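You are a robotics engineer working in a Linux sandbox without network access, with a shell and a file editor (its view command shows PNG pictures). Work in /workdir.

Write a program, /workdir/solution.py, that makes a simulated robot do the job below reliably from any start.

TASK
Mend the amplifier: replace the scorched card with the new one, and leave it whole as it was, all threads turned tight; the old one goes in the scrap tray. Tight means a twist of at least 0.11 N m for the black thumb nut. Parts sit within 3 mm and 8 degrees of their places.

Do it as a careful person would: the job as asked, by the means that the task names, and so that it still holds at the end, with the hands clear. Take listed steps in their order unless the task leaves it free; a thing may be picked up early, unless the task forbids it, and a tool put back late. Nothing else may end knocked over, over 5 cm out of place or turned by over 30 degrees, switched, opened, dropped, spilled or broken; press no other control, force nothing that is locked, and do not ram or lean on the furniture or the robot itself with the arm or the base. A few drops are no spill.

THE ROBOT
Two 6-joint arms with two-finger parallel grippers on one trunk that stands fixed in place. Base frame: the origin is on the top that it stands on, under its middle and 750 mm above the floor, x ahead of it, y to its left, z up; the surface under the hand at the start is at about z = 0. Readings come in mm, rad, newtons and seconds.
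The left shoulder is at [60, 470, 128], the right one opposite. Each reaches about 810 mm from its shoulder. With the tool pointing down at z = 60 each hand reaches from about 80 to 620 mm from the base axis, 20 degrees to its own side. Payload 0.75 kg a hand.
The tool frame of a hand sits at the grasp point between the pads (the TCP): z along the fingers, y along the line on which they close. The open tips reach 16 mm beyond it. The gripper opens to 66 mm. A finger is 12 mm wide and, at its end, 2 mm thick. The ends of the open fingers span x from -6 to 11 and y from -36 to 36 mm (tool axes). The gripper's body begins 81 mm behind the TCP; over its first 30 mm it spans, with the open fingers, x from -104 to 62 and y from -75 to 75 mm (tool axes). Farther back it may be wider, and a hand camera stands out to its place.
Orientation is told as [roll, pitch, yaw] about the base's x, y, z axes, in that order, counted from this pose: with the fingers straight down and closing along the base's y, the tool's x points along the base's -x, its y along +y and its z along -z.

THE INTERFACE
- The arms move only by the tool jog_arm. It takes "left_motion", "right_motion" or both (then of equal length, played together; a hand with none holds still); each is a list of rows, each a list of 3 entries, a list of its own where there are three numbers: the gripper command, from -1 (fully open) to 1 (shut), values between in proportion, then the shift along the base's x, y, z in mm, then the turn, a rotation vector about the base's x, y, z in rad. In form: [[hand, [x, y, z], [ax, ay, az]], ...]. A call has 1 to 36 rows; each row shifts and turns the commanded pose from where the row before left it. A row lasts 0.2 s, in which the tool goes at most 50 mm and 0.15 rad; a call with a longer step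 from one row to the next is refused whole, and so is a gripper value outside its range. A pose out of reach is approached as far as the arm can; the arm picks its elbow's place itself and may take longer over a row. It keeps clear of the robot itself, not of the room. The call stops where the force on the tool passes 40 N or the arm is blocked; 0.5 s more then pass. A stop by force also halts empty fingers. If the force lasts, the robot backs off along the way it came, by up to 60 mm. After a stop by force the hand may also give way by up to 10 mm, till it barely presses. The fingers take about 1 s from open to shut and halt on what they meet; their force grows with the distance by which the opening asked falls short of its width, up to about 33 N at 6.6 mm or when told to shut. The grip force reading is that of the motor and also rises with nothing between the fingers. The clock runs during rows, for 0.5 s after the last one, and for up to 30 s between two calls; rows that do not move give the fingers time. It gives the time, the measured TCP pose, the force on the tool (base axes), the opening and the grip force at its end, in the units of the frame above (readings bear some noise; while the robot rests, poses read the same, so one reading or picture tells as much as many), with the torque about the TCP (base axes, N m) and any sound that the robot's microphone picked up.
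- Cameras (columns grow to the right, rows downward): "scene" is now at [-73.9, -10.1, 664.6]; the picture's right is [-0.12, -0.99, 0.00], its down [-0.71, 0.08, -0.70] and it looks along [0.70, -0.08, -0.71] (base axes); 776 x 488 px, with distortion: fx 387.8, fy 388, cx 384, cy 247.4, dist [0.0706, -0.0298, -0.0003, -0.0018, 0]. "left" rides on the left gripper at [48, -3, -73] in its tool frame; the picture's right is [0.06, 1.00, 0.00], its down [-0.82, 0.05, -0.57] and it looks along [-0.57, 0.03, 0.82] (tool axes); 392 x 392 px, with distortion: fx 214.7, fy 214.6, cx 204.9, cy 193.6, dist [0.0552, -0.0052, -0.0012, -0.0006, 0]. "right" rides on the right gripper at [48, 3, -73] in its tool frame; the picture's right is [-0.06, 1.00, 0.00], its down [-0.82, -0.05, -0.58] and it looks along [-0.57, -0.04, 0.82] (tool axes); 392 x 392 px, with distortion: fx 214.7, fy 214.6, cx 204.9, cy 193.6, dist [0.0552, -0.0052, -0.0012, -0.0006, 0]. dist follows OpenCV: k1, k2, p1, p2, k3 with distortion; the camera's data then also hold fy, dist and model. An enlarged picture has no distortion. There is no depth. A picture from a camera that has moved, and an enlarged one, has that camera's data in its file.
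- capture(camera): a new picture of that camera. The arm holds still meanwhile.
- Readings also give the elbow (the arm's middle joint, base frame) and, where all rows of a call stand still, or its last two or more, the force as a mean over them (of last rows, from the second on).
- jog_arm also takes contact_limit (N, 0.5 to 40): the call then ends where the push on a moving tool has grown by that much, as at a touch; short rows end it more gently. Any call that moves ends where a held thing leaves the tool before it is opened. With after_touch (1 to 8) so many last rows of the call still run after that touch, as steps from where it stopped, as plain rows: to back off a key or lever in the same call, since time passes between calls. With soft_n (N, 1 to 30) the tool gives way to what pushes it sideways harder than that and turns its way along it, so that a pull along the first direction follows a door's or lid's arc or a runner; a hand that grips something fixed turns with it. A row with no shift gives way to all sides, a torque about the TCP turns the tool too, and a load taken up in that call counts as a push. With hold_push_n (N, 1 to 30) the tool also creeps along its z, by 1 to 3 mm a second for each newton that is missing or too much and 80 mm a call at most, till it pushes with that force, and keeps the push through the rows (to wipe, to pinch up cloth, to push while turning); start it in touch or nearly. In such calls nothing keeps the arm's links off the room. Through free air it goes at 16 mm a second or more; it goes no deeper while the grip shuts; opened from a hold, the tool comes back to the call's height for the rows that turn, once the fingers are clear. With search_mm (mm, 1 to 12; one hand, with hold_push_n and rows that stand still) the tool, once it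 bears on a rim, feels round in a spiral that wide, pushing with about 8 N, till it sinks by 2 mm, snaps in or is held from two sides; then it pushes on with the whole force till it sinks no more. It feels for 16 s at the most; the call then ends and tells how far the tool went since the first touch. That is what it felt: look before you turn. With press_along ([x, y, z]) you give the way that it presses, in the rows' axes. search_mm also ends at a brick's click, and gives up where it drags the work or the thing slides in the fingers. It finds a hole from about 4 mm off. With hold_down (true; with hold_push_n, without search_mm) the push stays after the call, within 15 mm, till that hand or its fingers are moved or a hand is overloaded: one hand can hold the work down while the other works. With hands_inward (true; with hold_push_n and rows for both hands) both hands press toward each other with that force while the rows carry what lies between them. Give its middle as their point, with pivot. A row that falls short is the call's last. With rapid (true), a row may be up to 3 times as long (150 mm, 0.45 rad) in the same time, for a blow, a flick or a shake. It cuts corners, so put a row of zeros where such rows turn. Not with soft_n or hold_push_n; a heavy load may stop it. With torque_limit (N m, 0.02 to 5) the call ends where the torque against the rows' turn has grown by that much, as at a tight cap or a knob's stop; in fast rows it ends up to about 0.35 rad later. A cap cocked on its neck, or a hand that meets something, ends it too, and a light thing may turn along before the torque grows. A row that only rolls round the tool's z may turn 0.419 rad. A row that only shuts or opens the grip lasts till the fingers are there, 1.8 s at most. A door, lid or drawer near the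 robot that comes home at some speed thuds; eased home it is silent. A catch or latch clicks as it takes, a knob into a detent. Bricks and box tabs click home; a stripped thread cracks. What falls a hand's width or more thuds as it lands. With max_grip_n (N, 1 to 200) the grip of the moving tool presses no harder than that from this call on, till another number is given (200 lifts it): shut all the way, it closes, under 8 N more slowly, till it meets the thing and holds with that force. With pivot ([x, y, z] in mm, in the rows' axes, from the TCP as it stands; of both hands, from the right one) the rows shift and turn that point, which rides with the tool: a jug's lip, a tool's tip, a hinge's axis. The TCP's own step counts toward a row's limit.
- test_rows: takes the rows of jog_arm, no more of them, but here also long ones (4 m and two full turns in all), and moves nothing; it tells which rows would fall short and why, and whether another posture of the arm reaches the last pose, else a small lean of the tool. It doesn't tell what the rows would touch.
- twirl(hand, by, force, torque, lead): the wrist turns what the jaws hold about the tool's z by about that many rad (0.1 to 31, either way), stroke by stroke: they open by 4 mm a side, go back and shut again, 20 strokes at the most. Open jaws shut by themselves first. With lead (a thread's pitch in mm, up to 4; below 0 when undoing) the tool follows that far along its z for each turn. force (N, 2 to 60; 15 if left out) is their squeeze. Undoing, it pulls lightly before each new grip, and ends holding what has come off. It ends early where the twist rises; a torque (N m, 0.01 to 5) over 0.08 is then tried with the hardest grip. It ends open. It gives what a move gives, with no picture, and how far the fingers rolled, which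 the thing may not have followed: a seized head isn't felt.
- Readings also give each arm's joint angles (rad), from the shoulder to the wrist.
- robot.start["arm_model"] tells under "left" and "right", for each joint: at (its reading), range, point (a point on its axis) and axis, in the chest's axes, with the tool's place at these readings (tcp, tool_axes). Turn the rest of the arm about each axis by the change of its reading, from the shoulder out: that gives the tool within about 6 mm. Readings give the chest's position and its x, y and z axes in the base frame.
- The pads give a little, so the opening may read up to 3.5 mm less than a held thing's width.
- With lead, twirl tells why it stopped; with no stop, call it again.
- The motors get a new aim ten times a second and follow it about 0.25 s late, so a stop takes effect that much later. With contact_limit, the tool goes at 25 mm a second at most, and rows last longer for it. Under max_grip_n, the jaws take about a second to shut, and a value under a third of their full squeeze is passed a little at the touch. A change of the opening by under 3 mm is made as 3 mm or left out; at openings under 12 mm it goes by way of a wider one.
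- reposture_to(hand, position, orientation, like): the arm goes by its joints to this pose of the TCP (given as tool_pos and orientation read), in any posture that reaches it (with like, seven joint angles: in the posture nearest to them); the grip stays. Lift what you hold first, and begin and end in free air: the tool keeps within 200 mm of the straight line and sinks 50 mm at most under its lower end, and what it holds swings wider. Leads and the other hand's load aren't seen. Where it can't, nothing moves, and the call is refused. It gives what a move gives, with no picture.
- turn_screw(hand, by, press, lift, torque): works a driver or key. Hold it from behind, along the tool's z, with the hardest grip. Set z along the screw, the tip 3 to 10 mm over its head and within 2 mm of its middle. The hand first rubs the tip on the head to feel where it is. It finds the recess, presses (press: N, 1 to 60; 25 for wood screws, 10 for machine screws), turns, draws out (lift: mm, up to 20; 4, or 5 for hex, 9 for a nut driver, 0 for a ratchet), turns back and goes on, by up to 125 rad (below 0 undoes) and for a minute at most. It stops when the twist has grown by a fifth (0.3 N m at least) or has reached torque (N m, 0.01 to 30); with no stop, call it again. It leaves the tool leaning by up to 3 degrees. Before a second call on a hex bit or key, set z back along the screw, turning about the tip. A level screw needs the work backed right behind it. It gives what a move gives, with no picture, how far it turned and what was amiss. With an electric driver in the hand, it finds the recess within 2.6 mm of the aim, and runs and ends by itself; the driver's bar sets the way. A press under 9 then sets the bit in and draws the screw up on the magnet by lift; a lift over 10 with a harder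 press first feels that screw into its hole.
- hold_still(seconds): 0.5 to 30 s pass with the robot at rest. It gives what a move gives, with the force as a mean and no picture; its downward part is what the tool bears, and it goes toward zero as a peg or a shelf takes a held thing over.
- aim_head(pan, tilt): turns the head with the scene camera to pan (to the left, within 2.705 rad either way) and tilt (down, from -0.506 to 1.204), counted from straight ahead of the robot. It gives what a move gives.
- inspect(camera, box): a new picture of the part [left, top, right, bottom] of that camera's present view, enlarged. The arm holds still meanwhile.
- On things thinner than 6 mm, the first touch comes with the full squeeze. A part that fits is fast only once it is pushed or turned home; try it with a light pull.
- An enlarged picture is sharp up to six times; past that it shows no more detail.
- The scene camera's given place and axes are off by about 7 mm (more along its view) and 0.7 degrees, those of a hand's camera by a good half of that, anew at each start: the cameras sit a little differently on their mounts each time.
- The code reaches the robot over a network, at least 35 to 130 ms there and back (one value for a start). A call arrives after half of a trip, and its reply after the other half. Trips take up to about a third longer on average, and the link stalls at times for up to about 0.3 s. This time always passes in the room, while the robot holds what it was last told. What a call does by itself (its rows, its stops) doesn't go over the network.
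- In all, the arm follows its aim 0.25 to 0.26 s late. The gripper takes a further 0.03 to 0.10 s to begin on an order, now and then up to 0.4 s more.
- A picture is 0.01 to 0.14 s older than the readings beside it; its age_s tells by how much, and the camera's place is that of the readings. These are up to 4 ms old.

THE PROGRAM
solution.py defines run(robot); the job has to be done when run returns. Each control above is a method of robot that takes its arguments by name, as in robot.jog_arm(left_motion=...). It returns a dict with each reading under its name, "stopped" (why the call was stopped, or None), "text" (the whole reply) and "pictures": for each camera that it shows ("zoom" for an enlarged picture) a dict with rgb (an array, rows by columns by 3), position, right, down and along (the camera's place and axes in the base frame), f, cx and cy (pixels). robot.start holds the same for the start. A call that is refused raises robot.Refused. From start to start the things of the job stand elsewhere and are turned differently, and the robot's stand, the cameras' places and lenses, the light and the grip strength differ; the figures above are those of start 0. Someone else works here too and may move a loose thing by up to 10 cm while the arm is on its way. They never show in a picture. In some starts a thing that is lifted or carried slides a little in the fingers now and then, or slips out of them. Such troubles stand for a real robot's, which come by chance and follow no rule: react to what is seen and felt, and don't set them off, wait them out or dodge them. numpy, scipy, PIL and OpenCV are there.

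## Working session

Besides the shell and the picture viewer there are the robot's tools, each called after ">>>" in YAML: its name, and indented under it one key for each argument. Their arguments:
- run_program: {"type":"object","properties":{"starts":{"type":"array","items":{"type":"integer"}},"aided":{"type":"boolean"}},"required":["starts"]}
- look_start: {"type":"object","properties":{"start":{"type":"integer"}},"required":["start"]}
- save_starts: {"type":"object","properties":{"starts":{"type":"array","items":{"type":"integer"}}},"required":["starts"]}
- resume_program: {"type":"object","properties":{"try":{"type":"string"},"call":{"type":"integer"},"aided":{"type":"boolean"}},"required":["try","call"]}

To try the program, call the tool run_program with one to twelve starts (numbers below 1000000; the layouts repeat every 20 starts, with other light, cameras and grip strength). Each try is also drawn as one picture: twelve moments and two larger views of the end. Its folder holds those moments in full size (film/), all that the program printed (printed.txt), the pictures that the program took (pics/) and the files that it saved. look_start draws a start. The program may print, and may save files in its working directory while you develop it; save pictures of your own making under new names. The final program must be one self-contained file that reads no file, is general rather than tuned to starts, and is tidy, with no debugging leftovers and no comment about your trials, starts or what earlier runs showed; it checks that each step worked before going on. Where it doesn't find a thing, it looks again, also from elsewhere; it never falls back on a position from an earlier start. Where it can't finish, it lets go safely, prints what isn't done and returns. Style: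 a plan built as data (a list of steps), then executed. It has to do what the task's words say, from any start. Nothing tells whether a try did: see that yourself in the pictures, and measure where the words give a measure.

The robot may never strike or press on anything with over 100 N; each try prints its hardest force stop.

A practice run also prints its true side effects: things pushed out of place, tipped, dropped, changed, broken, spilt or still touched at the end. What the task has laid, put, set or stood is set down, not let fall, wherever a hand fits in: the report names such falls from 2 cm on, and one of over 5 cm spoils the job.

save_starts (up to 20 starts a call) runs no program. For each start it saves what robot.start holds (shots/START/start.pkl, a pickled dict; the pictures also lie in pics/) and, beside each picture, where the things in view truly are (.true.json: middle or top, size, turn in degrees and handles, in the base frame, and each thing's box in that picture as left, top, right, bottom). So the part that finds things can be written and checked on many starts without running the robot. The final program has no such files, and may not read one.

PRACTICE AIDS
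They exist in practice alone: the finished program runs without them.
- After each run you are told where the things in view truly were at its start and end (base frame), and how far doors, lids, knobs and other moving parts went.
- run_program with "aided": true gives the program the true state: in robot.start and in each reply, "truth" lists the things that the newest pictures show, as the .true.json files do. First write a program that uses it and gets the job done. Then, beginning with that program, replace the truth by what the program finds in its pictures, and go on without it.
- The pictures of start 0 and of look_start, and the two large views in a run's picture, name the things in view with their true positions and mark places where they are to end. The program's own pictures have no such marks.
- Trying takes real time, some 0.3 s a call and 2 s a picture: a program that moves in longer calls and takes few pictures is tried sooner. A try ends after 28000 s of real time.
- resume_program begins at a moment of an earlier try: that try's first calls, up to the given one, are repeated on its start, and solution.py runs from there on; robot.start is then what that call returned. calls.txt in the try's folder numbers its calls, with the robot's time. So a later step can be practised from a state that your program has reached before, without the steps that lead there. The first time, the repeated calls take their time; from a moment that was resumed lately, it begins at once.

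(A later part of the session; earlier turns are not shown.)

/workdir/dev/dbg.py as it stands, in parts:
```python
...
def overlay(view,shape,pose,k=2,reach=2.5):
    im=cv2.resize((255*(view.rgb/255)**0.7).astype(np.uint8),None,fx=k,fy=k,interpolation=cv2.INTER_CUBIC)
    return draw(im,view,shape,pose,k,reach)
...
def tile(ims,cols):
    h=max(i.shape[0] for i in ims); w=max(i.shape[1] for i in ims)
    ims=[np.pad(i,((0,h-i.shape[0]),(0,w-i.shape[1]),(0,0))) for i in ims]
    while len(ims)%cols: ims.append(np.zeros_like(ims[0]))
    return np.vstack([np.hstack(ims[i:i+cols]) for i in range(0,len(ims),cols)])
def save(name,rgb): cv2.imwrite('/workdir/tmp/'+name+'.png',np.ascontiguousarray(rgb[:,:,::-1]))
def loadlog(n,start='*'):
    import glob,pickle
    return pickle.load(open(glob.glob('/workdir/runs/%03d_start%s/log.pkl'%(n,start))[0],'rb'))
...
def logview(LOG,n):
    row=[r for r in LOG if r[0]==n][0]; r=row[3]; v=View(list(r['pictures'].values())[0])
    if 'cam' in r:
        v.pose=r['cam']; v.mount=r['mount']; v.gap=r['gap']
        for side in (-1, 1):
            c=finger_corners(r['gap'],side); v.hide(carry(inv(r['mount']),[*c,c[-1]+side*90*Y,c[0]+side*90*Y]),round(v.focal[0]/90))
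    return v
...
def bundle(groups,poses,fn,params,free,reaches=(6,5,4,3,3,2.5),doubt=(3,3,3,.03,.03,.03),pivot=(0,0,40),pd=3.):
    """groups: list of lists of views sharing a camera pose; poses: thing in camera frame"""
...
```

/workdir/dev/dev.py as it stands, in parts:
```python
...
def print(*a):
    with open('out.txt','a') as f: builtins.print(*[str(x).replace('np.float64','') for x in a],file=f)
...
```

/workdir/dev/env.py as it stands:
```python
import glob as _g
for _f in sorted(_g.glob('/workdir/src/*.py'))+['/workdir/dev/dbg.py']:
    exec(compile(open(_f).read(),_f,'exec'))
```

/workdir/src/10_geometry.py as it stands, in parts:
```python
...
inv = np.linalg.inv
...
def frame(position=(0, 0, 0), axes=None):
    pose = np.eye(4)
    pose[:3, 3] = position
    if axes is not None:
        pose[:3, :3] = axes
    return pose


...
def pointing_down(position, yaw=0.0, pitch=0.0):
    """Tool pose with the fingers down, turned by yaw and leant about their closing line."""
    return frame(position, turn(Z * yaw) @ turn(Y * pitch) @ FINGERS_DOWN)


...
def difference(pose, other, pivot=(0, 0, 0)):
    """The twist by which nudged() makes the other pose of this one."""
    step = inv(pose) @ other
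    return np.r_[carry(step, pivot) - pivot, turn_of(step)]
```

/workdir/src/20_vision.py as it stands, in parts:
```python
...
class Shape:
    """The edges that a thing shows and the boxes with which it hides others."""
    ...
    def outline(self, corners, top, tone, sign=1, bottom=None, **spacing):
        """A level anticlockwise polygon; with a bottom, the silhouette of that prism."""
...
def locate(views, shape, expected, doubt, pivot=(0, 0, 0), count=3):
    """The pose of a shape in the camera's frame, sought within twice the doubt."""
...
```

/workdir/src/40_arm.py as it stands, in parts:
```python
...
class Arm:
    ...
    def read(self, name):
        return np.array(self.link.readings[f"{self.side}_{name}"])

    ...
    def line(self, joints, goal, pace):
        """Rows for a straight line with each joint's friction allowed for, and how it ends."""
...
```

View /workdir/tmp/a.png

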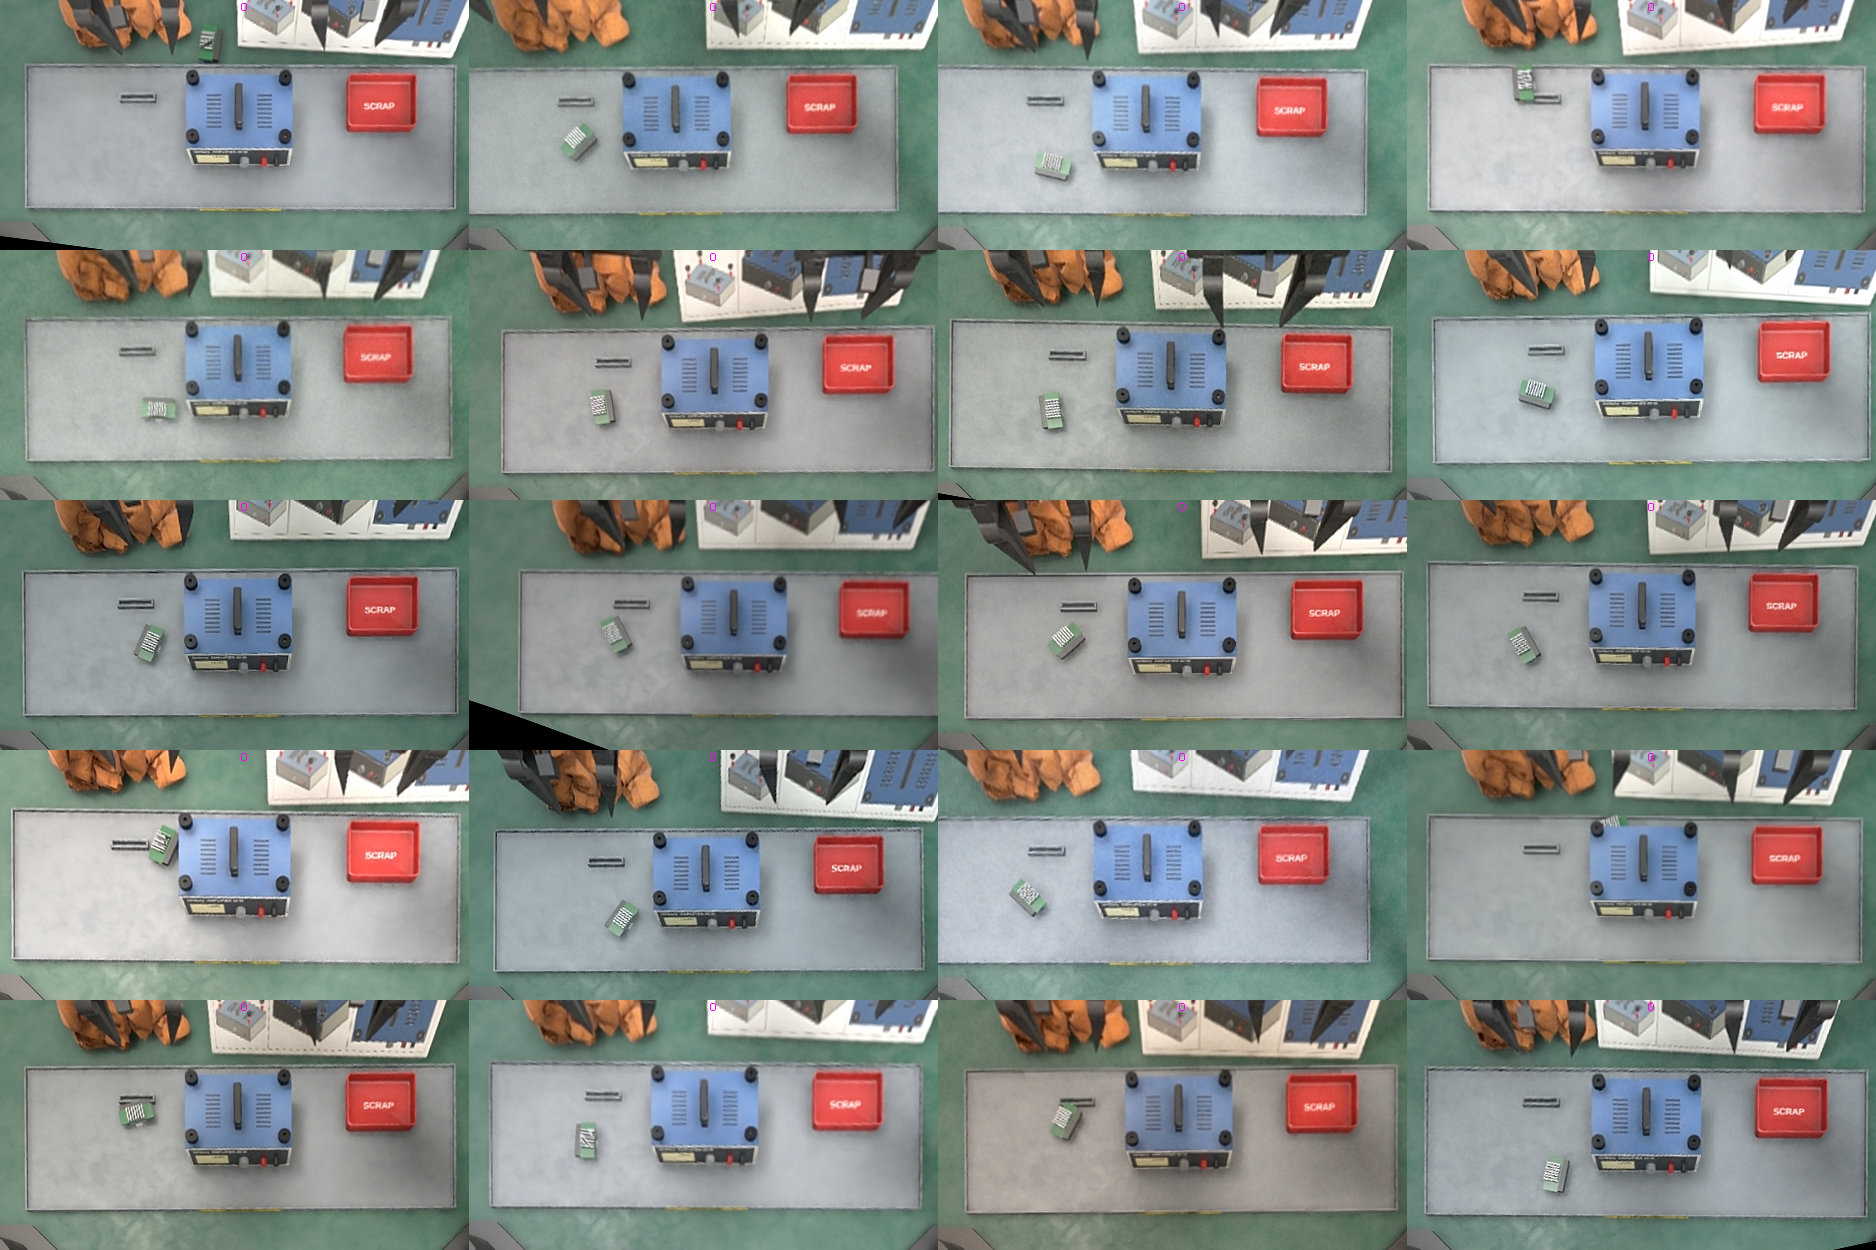

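```bash
cd /workdir && cat > tmp/c1.py <<'E'
exec(open('/workdir/dev/env.py').read())
st,L=loadlog(16,6)
for r in L:
    if 'cam' in r[3]: print(r[0],r[1],r[3]['side'],r[3]['gap'],r[3]['cam'][:3,3].round(0),end=' | ')
print()
st,L2=loadlog(14,5)
for r in L2:
    if 'cam' in r[3]: print(r[0],r[1],r[3]['gap'],r[3]['cam'][:3,3].round(0),end=' | ')
def im(L,n):
    v=logview(L,n); return cv2.resize((255*(v.rgb/255)**.7).astype(np.uint8),(520,520),interpolation=cv2.INTER_CUBIC)
p=[r[0] for r in L if 'cam' in r[3] and r[3]['side']=='right']
q=[r[0] for r in L2 if 'cam' in r[3]]
save('a',tile([im(L,n) for n in (29,30,37,44,45,p[-2])]+[im(L2,n) for n in q[-3:]],3))
E
python3 tmp/c1.py
```

```text
8 capture right 30.0 [291. -68. 205.] | 11 capture left 30.0 [294. 106. 203.] | 13 capture left 52.1 [305. 196. 133.] | 15 capture left 52.1 [305. 197. 117.] | 16 inspect left 52.1 [306. 196. 116.] | 18 inspect left 52.1 [305. 198. 105.] | 21 inspect left 30.7 [303. 200. 135.] | 23 capture left 30.7 [203.  38. 247.] | 25 capture right 43.9 [ 195. -103.  267.] | 26 inspect right 43.9 [ 195. -103.  267.] | 27 capture left 30.7 [203.  38. 247.] | 29 capture right 43.9 [186. -84. 245.] | 30 inspect right 43.9 [186. -84. 245.] | 31 capture left 30.7 [203.  38. 247.] | 34 inspect right 43.9 [178. -64. 225.] | 35 inspect left 30.7 [203.  38. 246.] | 37 inspect right 16.8 [178. -64. 224.] | 38 inspect left 30.7 [203.  38. 247.] | 40 inspect left 65.8 [202.  38. 247.] | 42 capture left 65.8 [202.  57. 266.] | 43 inspect left 65.8 [202.  57. 266.] | 44 inspect right 16.8 [178. -64. 224.] | 45 capture right 16.8 [178. -64. 224.] | 49 capture right 16.8 [ 393. -227.  157.] | 54 capture right 60.5 [ 393. -228.  180.] | 
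152 capture 66.0 [293.  -6. 178.] | 153 inspect 66.0 [293.  -6. 178.] | 156 capture 66.0 [338. -59. 182.] | 157 inspect 66.0 [338. -59. 182.] | 160 capture 66.0 [389. -12. 186.] | 161 inspect 66.0 [389. -12. 186.] | 164 capture 66.0 [344.  41. 185.] | 165 inspect 66.0 [344.  41. 185.] | 169 capture 36.0 [343.  32. 142.] | 172 capture 11.7 [342.  30. 159.] | 174 capture 11.7 [ 248. -122.  103.] | 178 capture 60.3 [ 248. -127.  123.] | 179 inspect 60.3 [ 248. -127.  123.] | 181 capture 66.0 [ 278. -167.  123.] | 182 inspect 66.0 [ 278. -167.  123.] | 186 capture 66.0 [289.  -5. 168.] | 187 inspect 66.0 [289.  -5. 168.] | 190 capture 66.0 [339. -58. 170.] | 191 inspect 66.0 [339. -58. 170.] | 194 capture 66.0 [388. -13. 172.] | 195 inspect 66.0 [388. -13. 172.] | 198 capture 66.0 [340.  42. 172.] | 199 inspect 66.0 [340.  42. 172.] | 203 capture 39.9 [343.  31. 125.] | 205 capture 16.8 [343.  31. 125.] | 216 capture 16.8 [342.  31. 134.] | 
```

View /workdir/tmp/a.png

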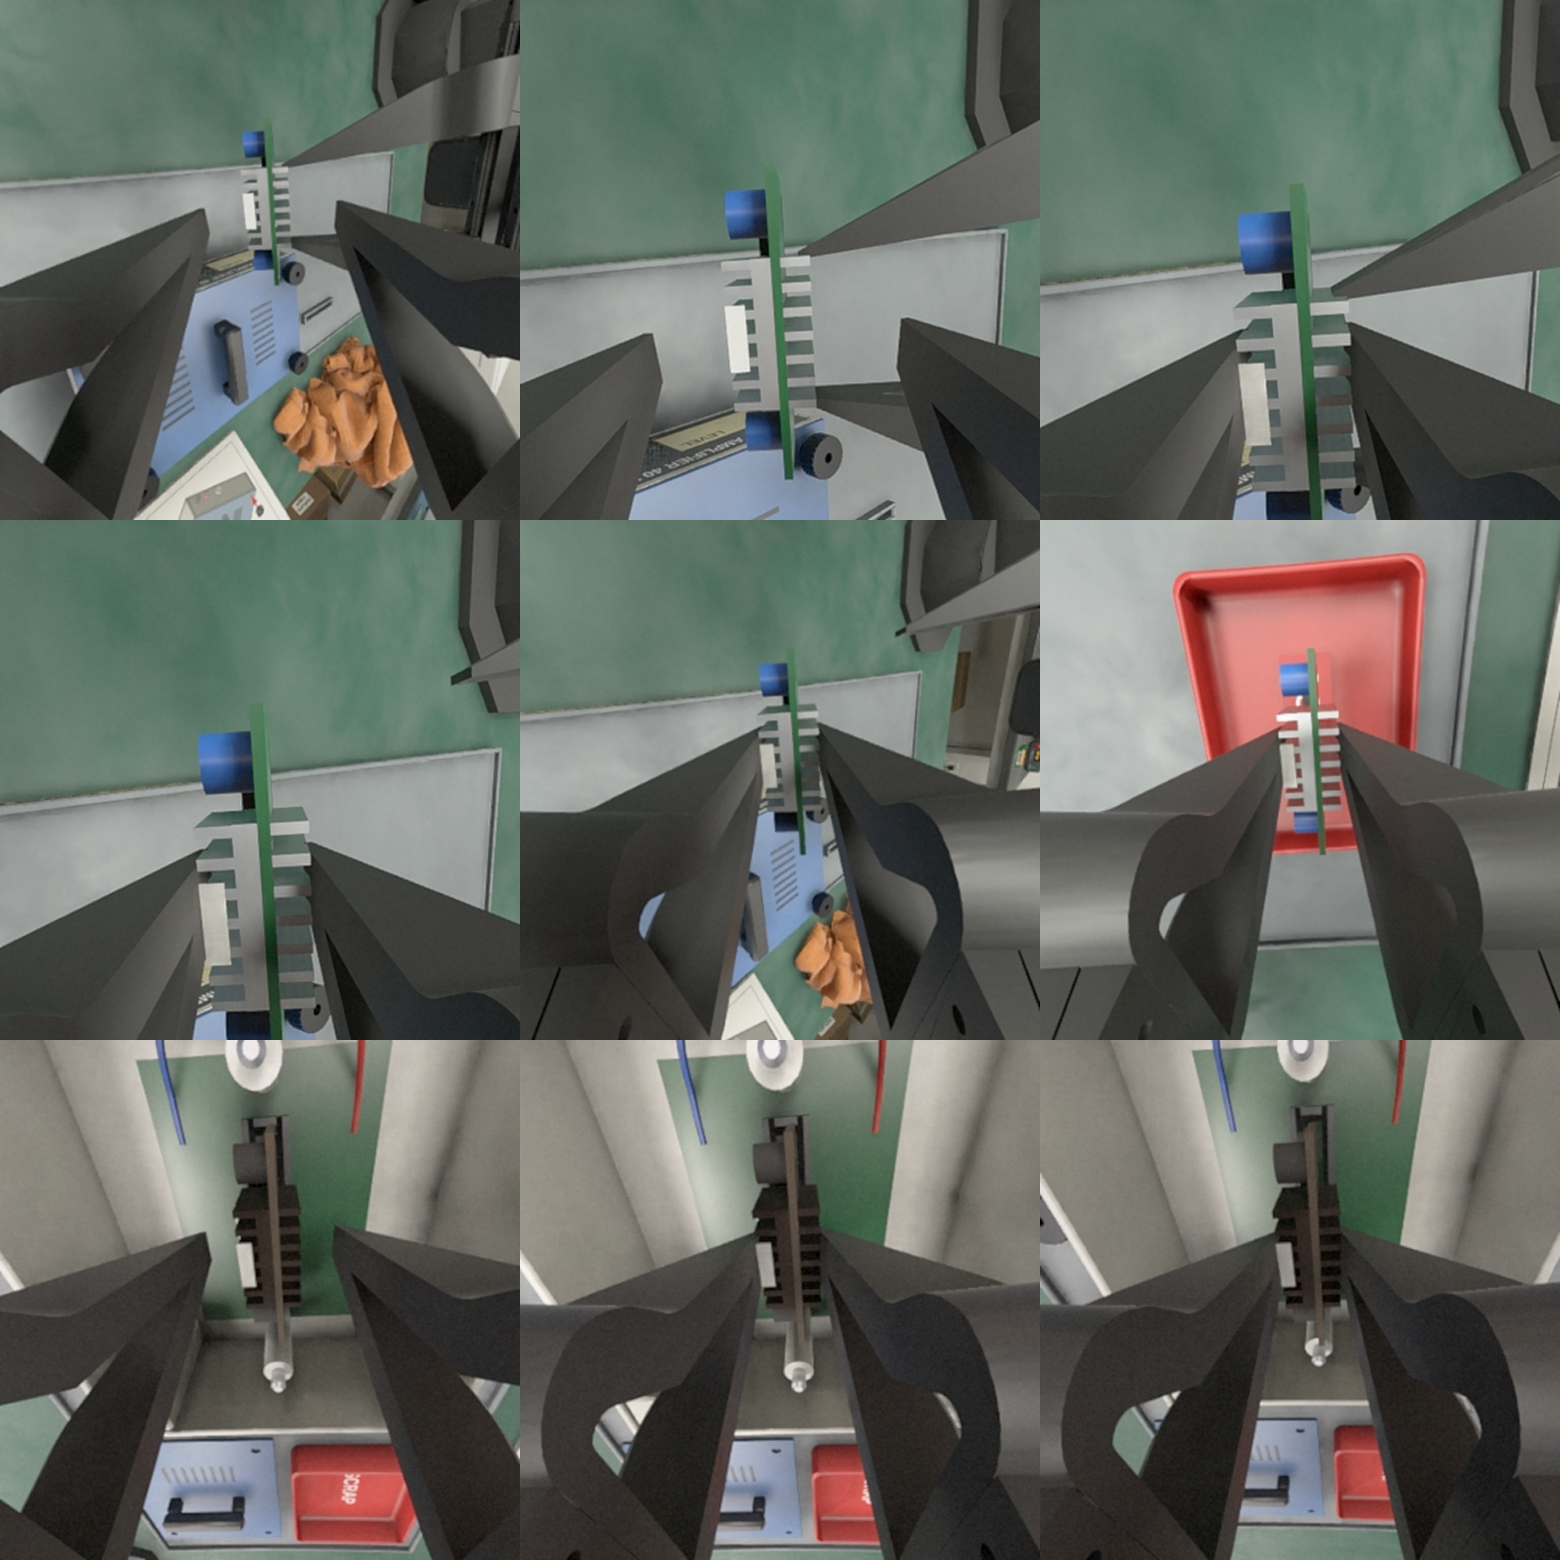

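```bash
cd /workdir && cat > tmp/c2.py <<'E'
exec(open('/workdir/dev/env.py').read())
def top(b0=1.,b1=3.,L=33.,fw=1.,xb=9.,xf=-9.,base=-3.,m0=-9.,m1=-4.7,my=7.1,mz=38.3,cy=23.5,cz=30.,cr=5.,cx=-8.):
    s=Shape()
    for x,sd in((b0,X),(b1,-X)): s.line((x,-33,38),(x,33,38),sd,'green',Z,2.5)
    s.outline([(m0,-my),(m1,-my),(m1,my),(m0,my)],mz,'light',step=1.5)
    for sg in(-1,1):
        s.line((1.4,sg*L,38),(2.6,sg*L,38),-sg*Y,'green',Z,.5,.2)
        s.line((cx,sg*cy-4,cz+1),(cx,sg*cy+4,cz+1),X,'blue',Z,1.5)
        for e in(-1,1): s.line((-7,sg*cy+e*cr,cz),(0,sg*cy+e*cr,cz),-e*Y,'blue',Z,1.5)
    for y in range(-15,16,5):
        for e in(-1,1):
            s.line((4,y+e*fw,38),(8.5,y+e*fw,38),-e*Y,'light',Z,1.5)
            if abs(y)>=10: s.line((-8.5,y+e*fw,38),(-3.5,y+e*fw,38),-e*Y,'light',Z,1.5)
        if y<15: s.line((base,y+2,38),(base,y+3,38),X,'light',Z)
    return s
BACK=frame((19,0,23),np.c_[Z,Y,-X]); TOP=pointing_down((0,0,40),-np.pi/2,.3)@frame((-2.5,0,0))
G=[];P=[];ims=[]
for s,ns in((6,((25,26,60),(29,30,30),(34,34,0),(44,45,0),(49,49,0))),(17,((25,26,60),(29,30,30),(43,44,0)))):
    st,L=loadlog(16,s)
    print([(r[0],r[1][:3],r[3]['side'][0],r[3]['gap']) for r in L if 'cam' in r[3] and r[0]>22])
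    for a,b,d in ns:
        try: vs=[logview(L,b),logview(L,a)]
        except Exception as e: print('no',a,b); continue
        e=inv(TOP@frame((0,0,-d))@vs[0].mount)
        f=locate(vs,top(),e,(3.5,3.5,3,.04,.04,.04),(0,0,38)); print(s,a,round(f.matched),round(f.share,2),difference(e,f.pose,(0,0,38))*[1,1,1,57,57,57],f.spread*[1,1,1,57,57,57])
        G.append(vs if a!=b else vs[:1]);P.append(f.pose)
p0=dict(b0=1.,b1=3.,L=33.,fw=1.,xb=9.,xf=-9.,base=-3.,m0=-9.,m1=-4.7,my=7.1,mz=38.3,cy=23.5,cz=30.,cr=5.,cx=-8.)
p,P=bundle(G,P,top,p0,['b0','L','fw','base','m0','m1','my','cy','cz','cr','cx'],pivot=(0,0,38))
for vs,ps in zip(G,P):
    v=max(vs,key=lambda v:v.focal[0]); ims.append(cv2.resize(overlay(v,top(**p),ps,k=1 if v.rgb.shape[0]>500 else 2),(470,470)))
save('a',tile(ims,4))
E
python3 tmp/c2.py
```

```text
[(23, 'cap', 'l', 30.7), (25, 'cap', 'r', 43.9), (26, 'ins', 'r', 43.9), (27, 'cap', 'l', 30.7), (29, 'cap', 'r', 43.9), (30, 'ins', 'r', 43.9), (31, 'cap', 'l', 30.7), (34, 'ins', 'r', 43.9), (35, 'ins', 'l', 30.7), (37, 'ins', 'r', 16.8), (38, 'ins', 'l', 30.7), (40, 'ins', 'l', 65.8), (42, 'cap', 'l', 65.8), (43, 'ins', 'l', 65.8), (44, 'ins', 'r', 16.8), (45, 'cap', 'r', 16.8), (49, 'cap', 'r', 16.8), (54, 'cap', 'r', 60.5)]
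6 25 239 0.66 [-4.49 -3.09  2.24  3.4  -1.55 -0.39] [0.05 0.05 0.34 0.55 0.7  0.12]
6 29 250 0.69 [-1.74 -3.53  2.67  3.78 -1.32 -0.09] [0.03 0.06 0.25 0.36 0.6  0.1 ]
6 34 236 0.72 [-1.01 -1.45  0.92  1.53 -1.06  0.41] [0.03 0.04 0.16 0.42 0.43 0.09]
6 44 182 0.62 [-0.18 -1.34  0.89  1.51 -0.98  0.19] [0.03 0.05 0.21 0.51 0.59 0.1 ]
6 49 245 0.78 [-0.17 -1.26  0.86  1.45 -0.8   0.04] [0.03 0.06 0.22 0.32 0.49 0.08]
[(23, 'cap', 'l', 30.8), (25, 'cap', 'r', 44.1), (26, 'ins', 'r', 44.1), (27, 'cap', 'l', 30.8), (29, 'cap', 'r', 44.1), (30, 'ins', 'r', 44.1), (31, 'cap', 'l', 30.8), (33, 'ins', 'r', 44.1), (34, 'ins', 'l', 30.8), (36, 'ins', 'r', 17.3), (37, 'ins', 'l', 30.8), (39, 'ins', 'l', 65.7), (41, 'cap', 'l', 65.7), (42, 'ins', 'l', 65.7), (43, 'ins', 'r', 16.9), (44, 'cap', 'r', 16.9), (48, 'cap', 'r', 16.7), (53, 'cap', 'r', 59.3)]
17 25 262 0.72 [-1.62  0.52  1.47  2.49  0.07 -2.71] [0.04 0.04 0.31 0.5  0.68 0.11]
17 29 250 0.69 [-6.15  1.63  0.68 -0.43  1.05 -1.87] [0.04 0.03 0.27 0.48 0.59 0.1 ]
17 43 188 0.61 [-0.15 -0.33  2.24  3.05 -1.32 -2.18] [0.02 0.04 0.15 0.33 0.46 0.08]
share 0.75 b0=0.94(0.02)  L=32.92(0.06)  fw=0.96(0.01)  base=-3.10(0.04)  m0=-9.13(0.04)  m1=-4.91(0.03)  my=7.11(0.04)  cy=25.13(0.08)  cz=27.43(0.37)  cr=4.49(0.03)  cx=-8.29(0.10)
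```

View /workdir/tmp/a.png

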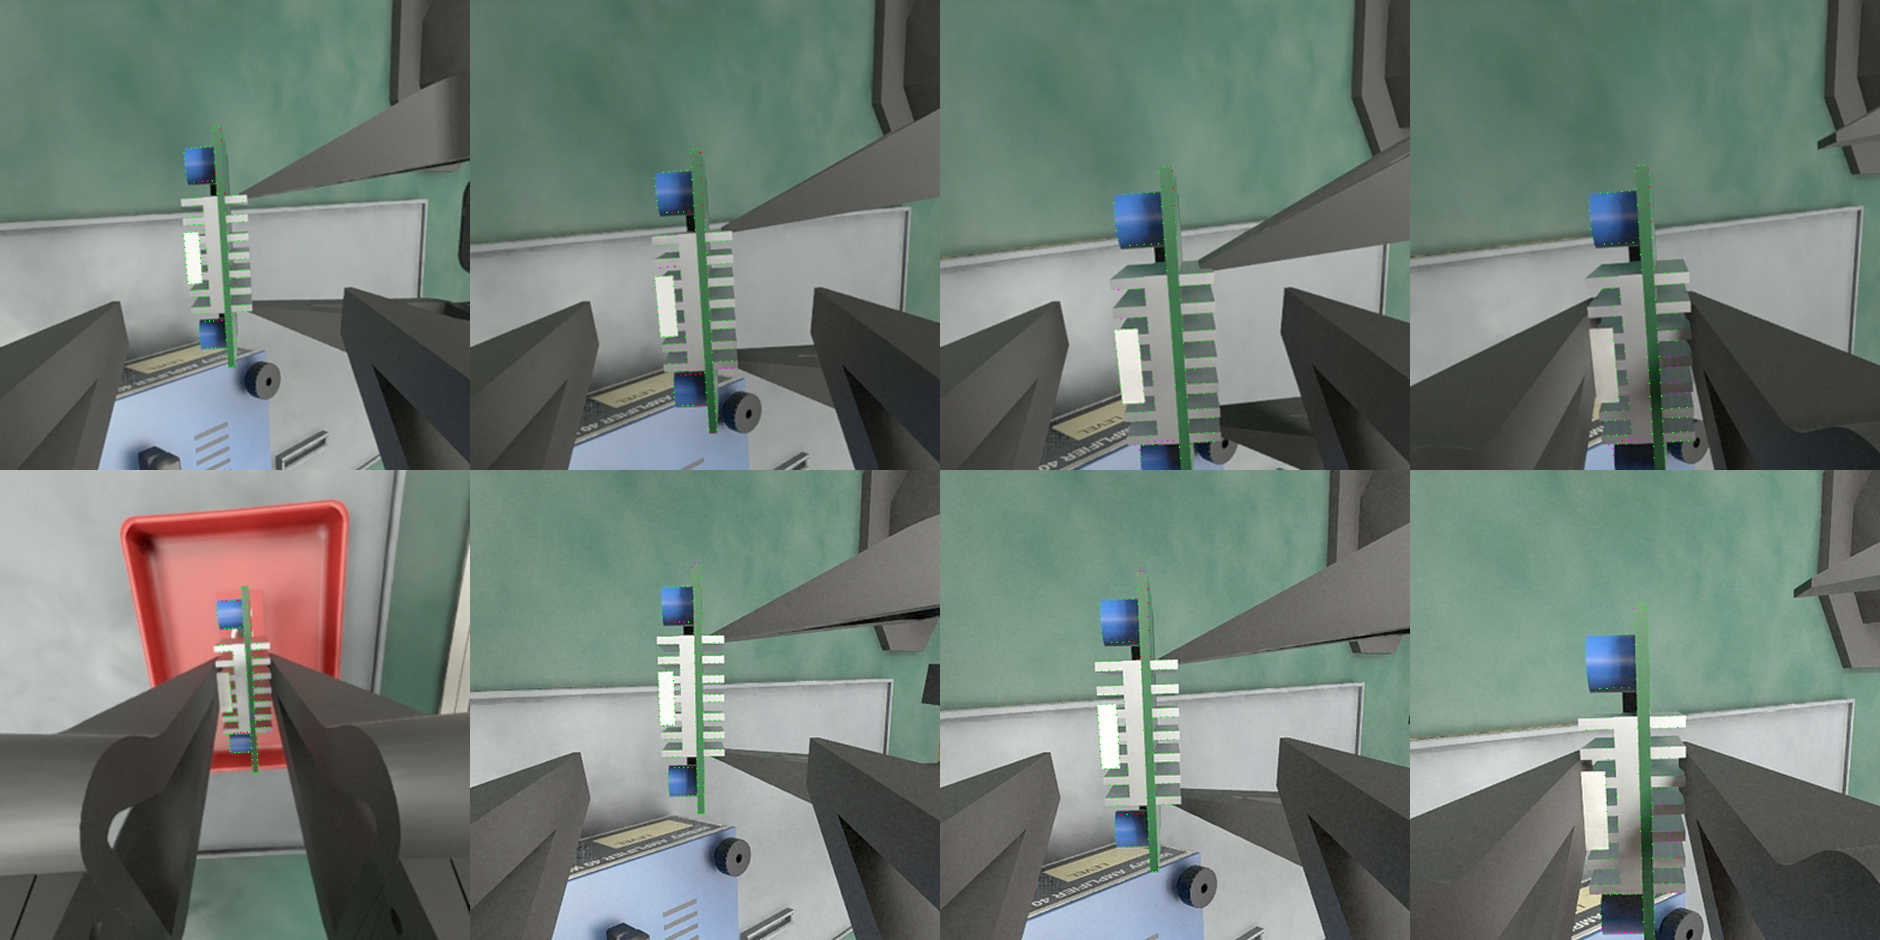

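```bash
cd /workdir && grep -h -m14 -E "STOPPED|limit|SOUND" runs/017_start5/out.txt | cut -c1-220; grep -h -E "STOPPED|SOUND" runs/01[3-6]*/out.txt | cut -c1-200 | sort | uniq -c | head; grep -h -E "pull|card" runs/014_start5/out.txt | cut -c1-200 | head -14; python3 - <<'E'
exec(open('/workdir/dev/env.py').read())
st,L=loadlog(16,6)
for r in L:
    for k,p in r[3].get('pictures',{}).items(): 
        if r[0] in (16,26,50,51,52): print(r[0],k,p['rgb'].shape,r[2],p['f'])
E
```

```text
15 STOPPED stopped in row 7 (left hand): the torque grew by the amount asked; the commanded pose is now the measured one
15 limit 0.05 0.42 [-97.0] q6 -0.148 Mz -0.27 e6 -1 [288.3 101.   84. ] 20.4
19 STOPPED stopped in row 8 (left hand): the torque grew by the amount asked; the commanded pose is now the measured one
19 limit 0.08 0.42 [-113.0] q6 0.078 Mz -0.35 e6 -1 [289.1 101.8  84.5] 20.4
23 STOPPED stopped in row 17 (left hand): the torque grew by the amount asked; the commanded pose is now the measured one
23 limit 0.08 0.15 [-95.0] q6 -0.187 Mz -0.27 e6 -1 [289.6 102.7  85.2] 20.4
27 STOPPED stopped in row 18 (left hand): the torque grew by the amount asked; the commanded pose is now the measured one
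27 limit 0.14 0.15 [-104.0] q6 -0.032 Mz -0.21 e6 -1 [290.8 104.   86.1] 20.4
      1 135 STOPPED stopped in row 5 (right hand): the force on the tool passed its limit at 40 N (the readings are from after the stop); the commanded pose is now the measured one
      1 137 STOPPED stopped in row 9 (right hand): the force on the tool passed its limit at 42 N (the readings are from after the stop); the commanded pose is now the measured one
      1 212 SOUND heard pop
      1 35 STOPPED stopped in row 31 (left hand): the held thing left the tool; the commanded pose is now the measured one
[{'name': 'yellow retainer bar', 'centre': [338.0, -8.0, 57.0], 'size': [108.0, 16.0, 12.0], 'yaw': -90.0, 'tilt': 0, 'foot_top_z': [51.0, 63.0]}, {'name': 'amplifier lid', 'centre': [262.0, -272.0, 1
185 with card t 378.9 [331.4  -8.2  97.2] q6 1.08 gap 66.0 0.0 F [4.3 6.4 0.5] [0.06 0.02 0.06] e [ 0.  1. -4.  2.  4.  0.]
189 with card t 381.5 [342.1 -16.1  98.3] q6 -0.51 gap 66.0 0.0 F [5.1 9.1 0.7] [-0.14  0.02 -0.08] e [-1.  1. -2.  2.  3. -1.]
193 with card t 384.4 [345.9  -9.8 100.2] q6 -2.08 gap 66.0 0.1 F [ 7.4 12.9  1.5] [-0.14 -0.01  0.02] e [-1. -0. -6.  2.  6. -1.]
197 with card t 388.7 [336.9  -0.5 101.1] q6 2.64 gap 66.0 0.1 F [-4.8 -8.7 -2.8] [0.01 0.01 0.03] e [ 1. -1.  5. -2. -9.  0.]
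[{'name': 'yellow retainer bar', 'centre': [285.0, -124.0, 11.0], 'size': [108.0, 16.0, 12.0], 'yaw': 0.0, 'tilt': 0, 'foot_top_z': [5.0, 17.0]}, {'name': 'amplifier lid', 'centre': [262.0, -272.0, 18
204 card t 394.3 [339.4 -10.3  52.9] q6 2.63 gap 16.8 32.7 F [0.7 1.3 1. ] [-0.03 -0.06  0.  ] e [ 0. -0.  0. -2. -1.  1.]
206 pull 2 t 395.2 [339.4 -10.3  52.9] q6 2.63 gap 16.8 33.1 F [-2.3 -1.7 -3.7] [ 0.21 -0.22 -0.04] e [-0. -2. -9. -0.  9.  0.]
207 pull 4 t 396.0 [339.2 -10.4  53.1] q6 2.63 gap 16.8 33.1 F [ -7.8 -11.6  -8.7] [ 0.31 -0.26 -0.09] e [  0.  -5. -10.  -1.  10.   0.]
208 pull 6 t 396.8 [339.  -10.4  53.2] q6 2.63 gap 16.8 33.2 F [-6.6 -9.6 -8.7] [ 0.33 -0.29 -0.04] e [-0. -9. -9. -1. 10.  0.]
209 pull 8 t 397.6 [338.6 -10.6  53.8] q6 2.63 gap 16.8 32.9 F [-5.9 -8.4 -9.4] [ 0.35 -0.26 -0.01] e [ -1. -10. -11.  -1.  11.   1.]
210 pull 10 t 398.3 [338.6 -10.7  54.9] q6 2.63 gap 16.8 33.4 F [ -6.4  -8.8 -10.8] [ 0.34 -0.26 -0.06] e [ -0. -13.  -9.  -2.   9.   1.]
211 pull 12 t 399.1 [338.4 -10.8  56. ] q6 2.63 gap 16.8 33.0 F [ -6.7  -7.9 -11.9] [ 0.39 -0.24 -0.06] e [  0. -14. -11.  -4.  11.   1.]
212 pull 14 t 399.8 [338.6 -10.6  59.7] q6 2.63 gap 16.8 32.9 F [-1.1 -0.1 -5.7] [ 0.21 -0.11 -0.1 ] e [ -0. -16.  -0.  -2.  -1.   1.]
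16 zoom (392, 392, 3) {'camera': 'left', 'box': [100, 40, 310, 250]} 407.0
26 zoom (392, 392, 3) {'camera': 'right', 'box': [100, 20, 310, 230]} 406.4
50 scene (488, 776, 3) {'camera': 'scene'} 390.2
```

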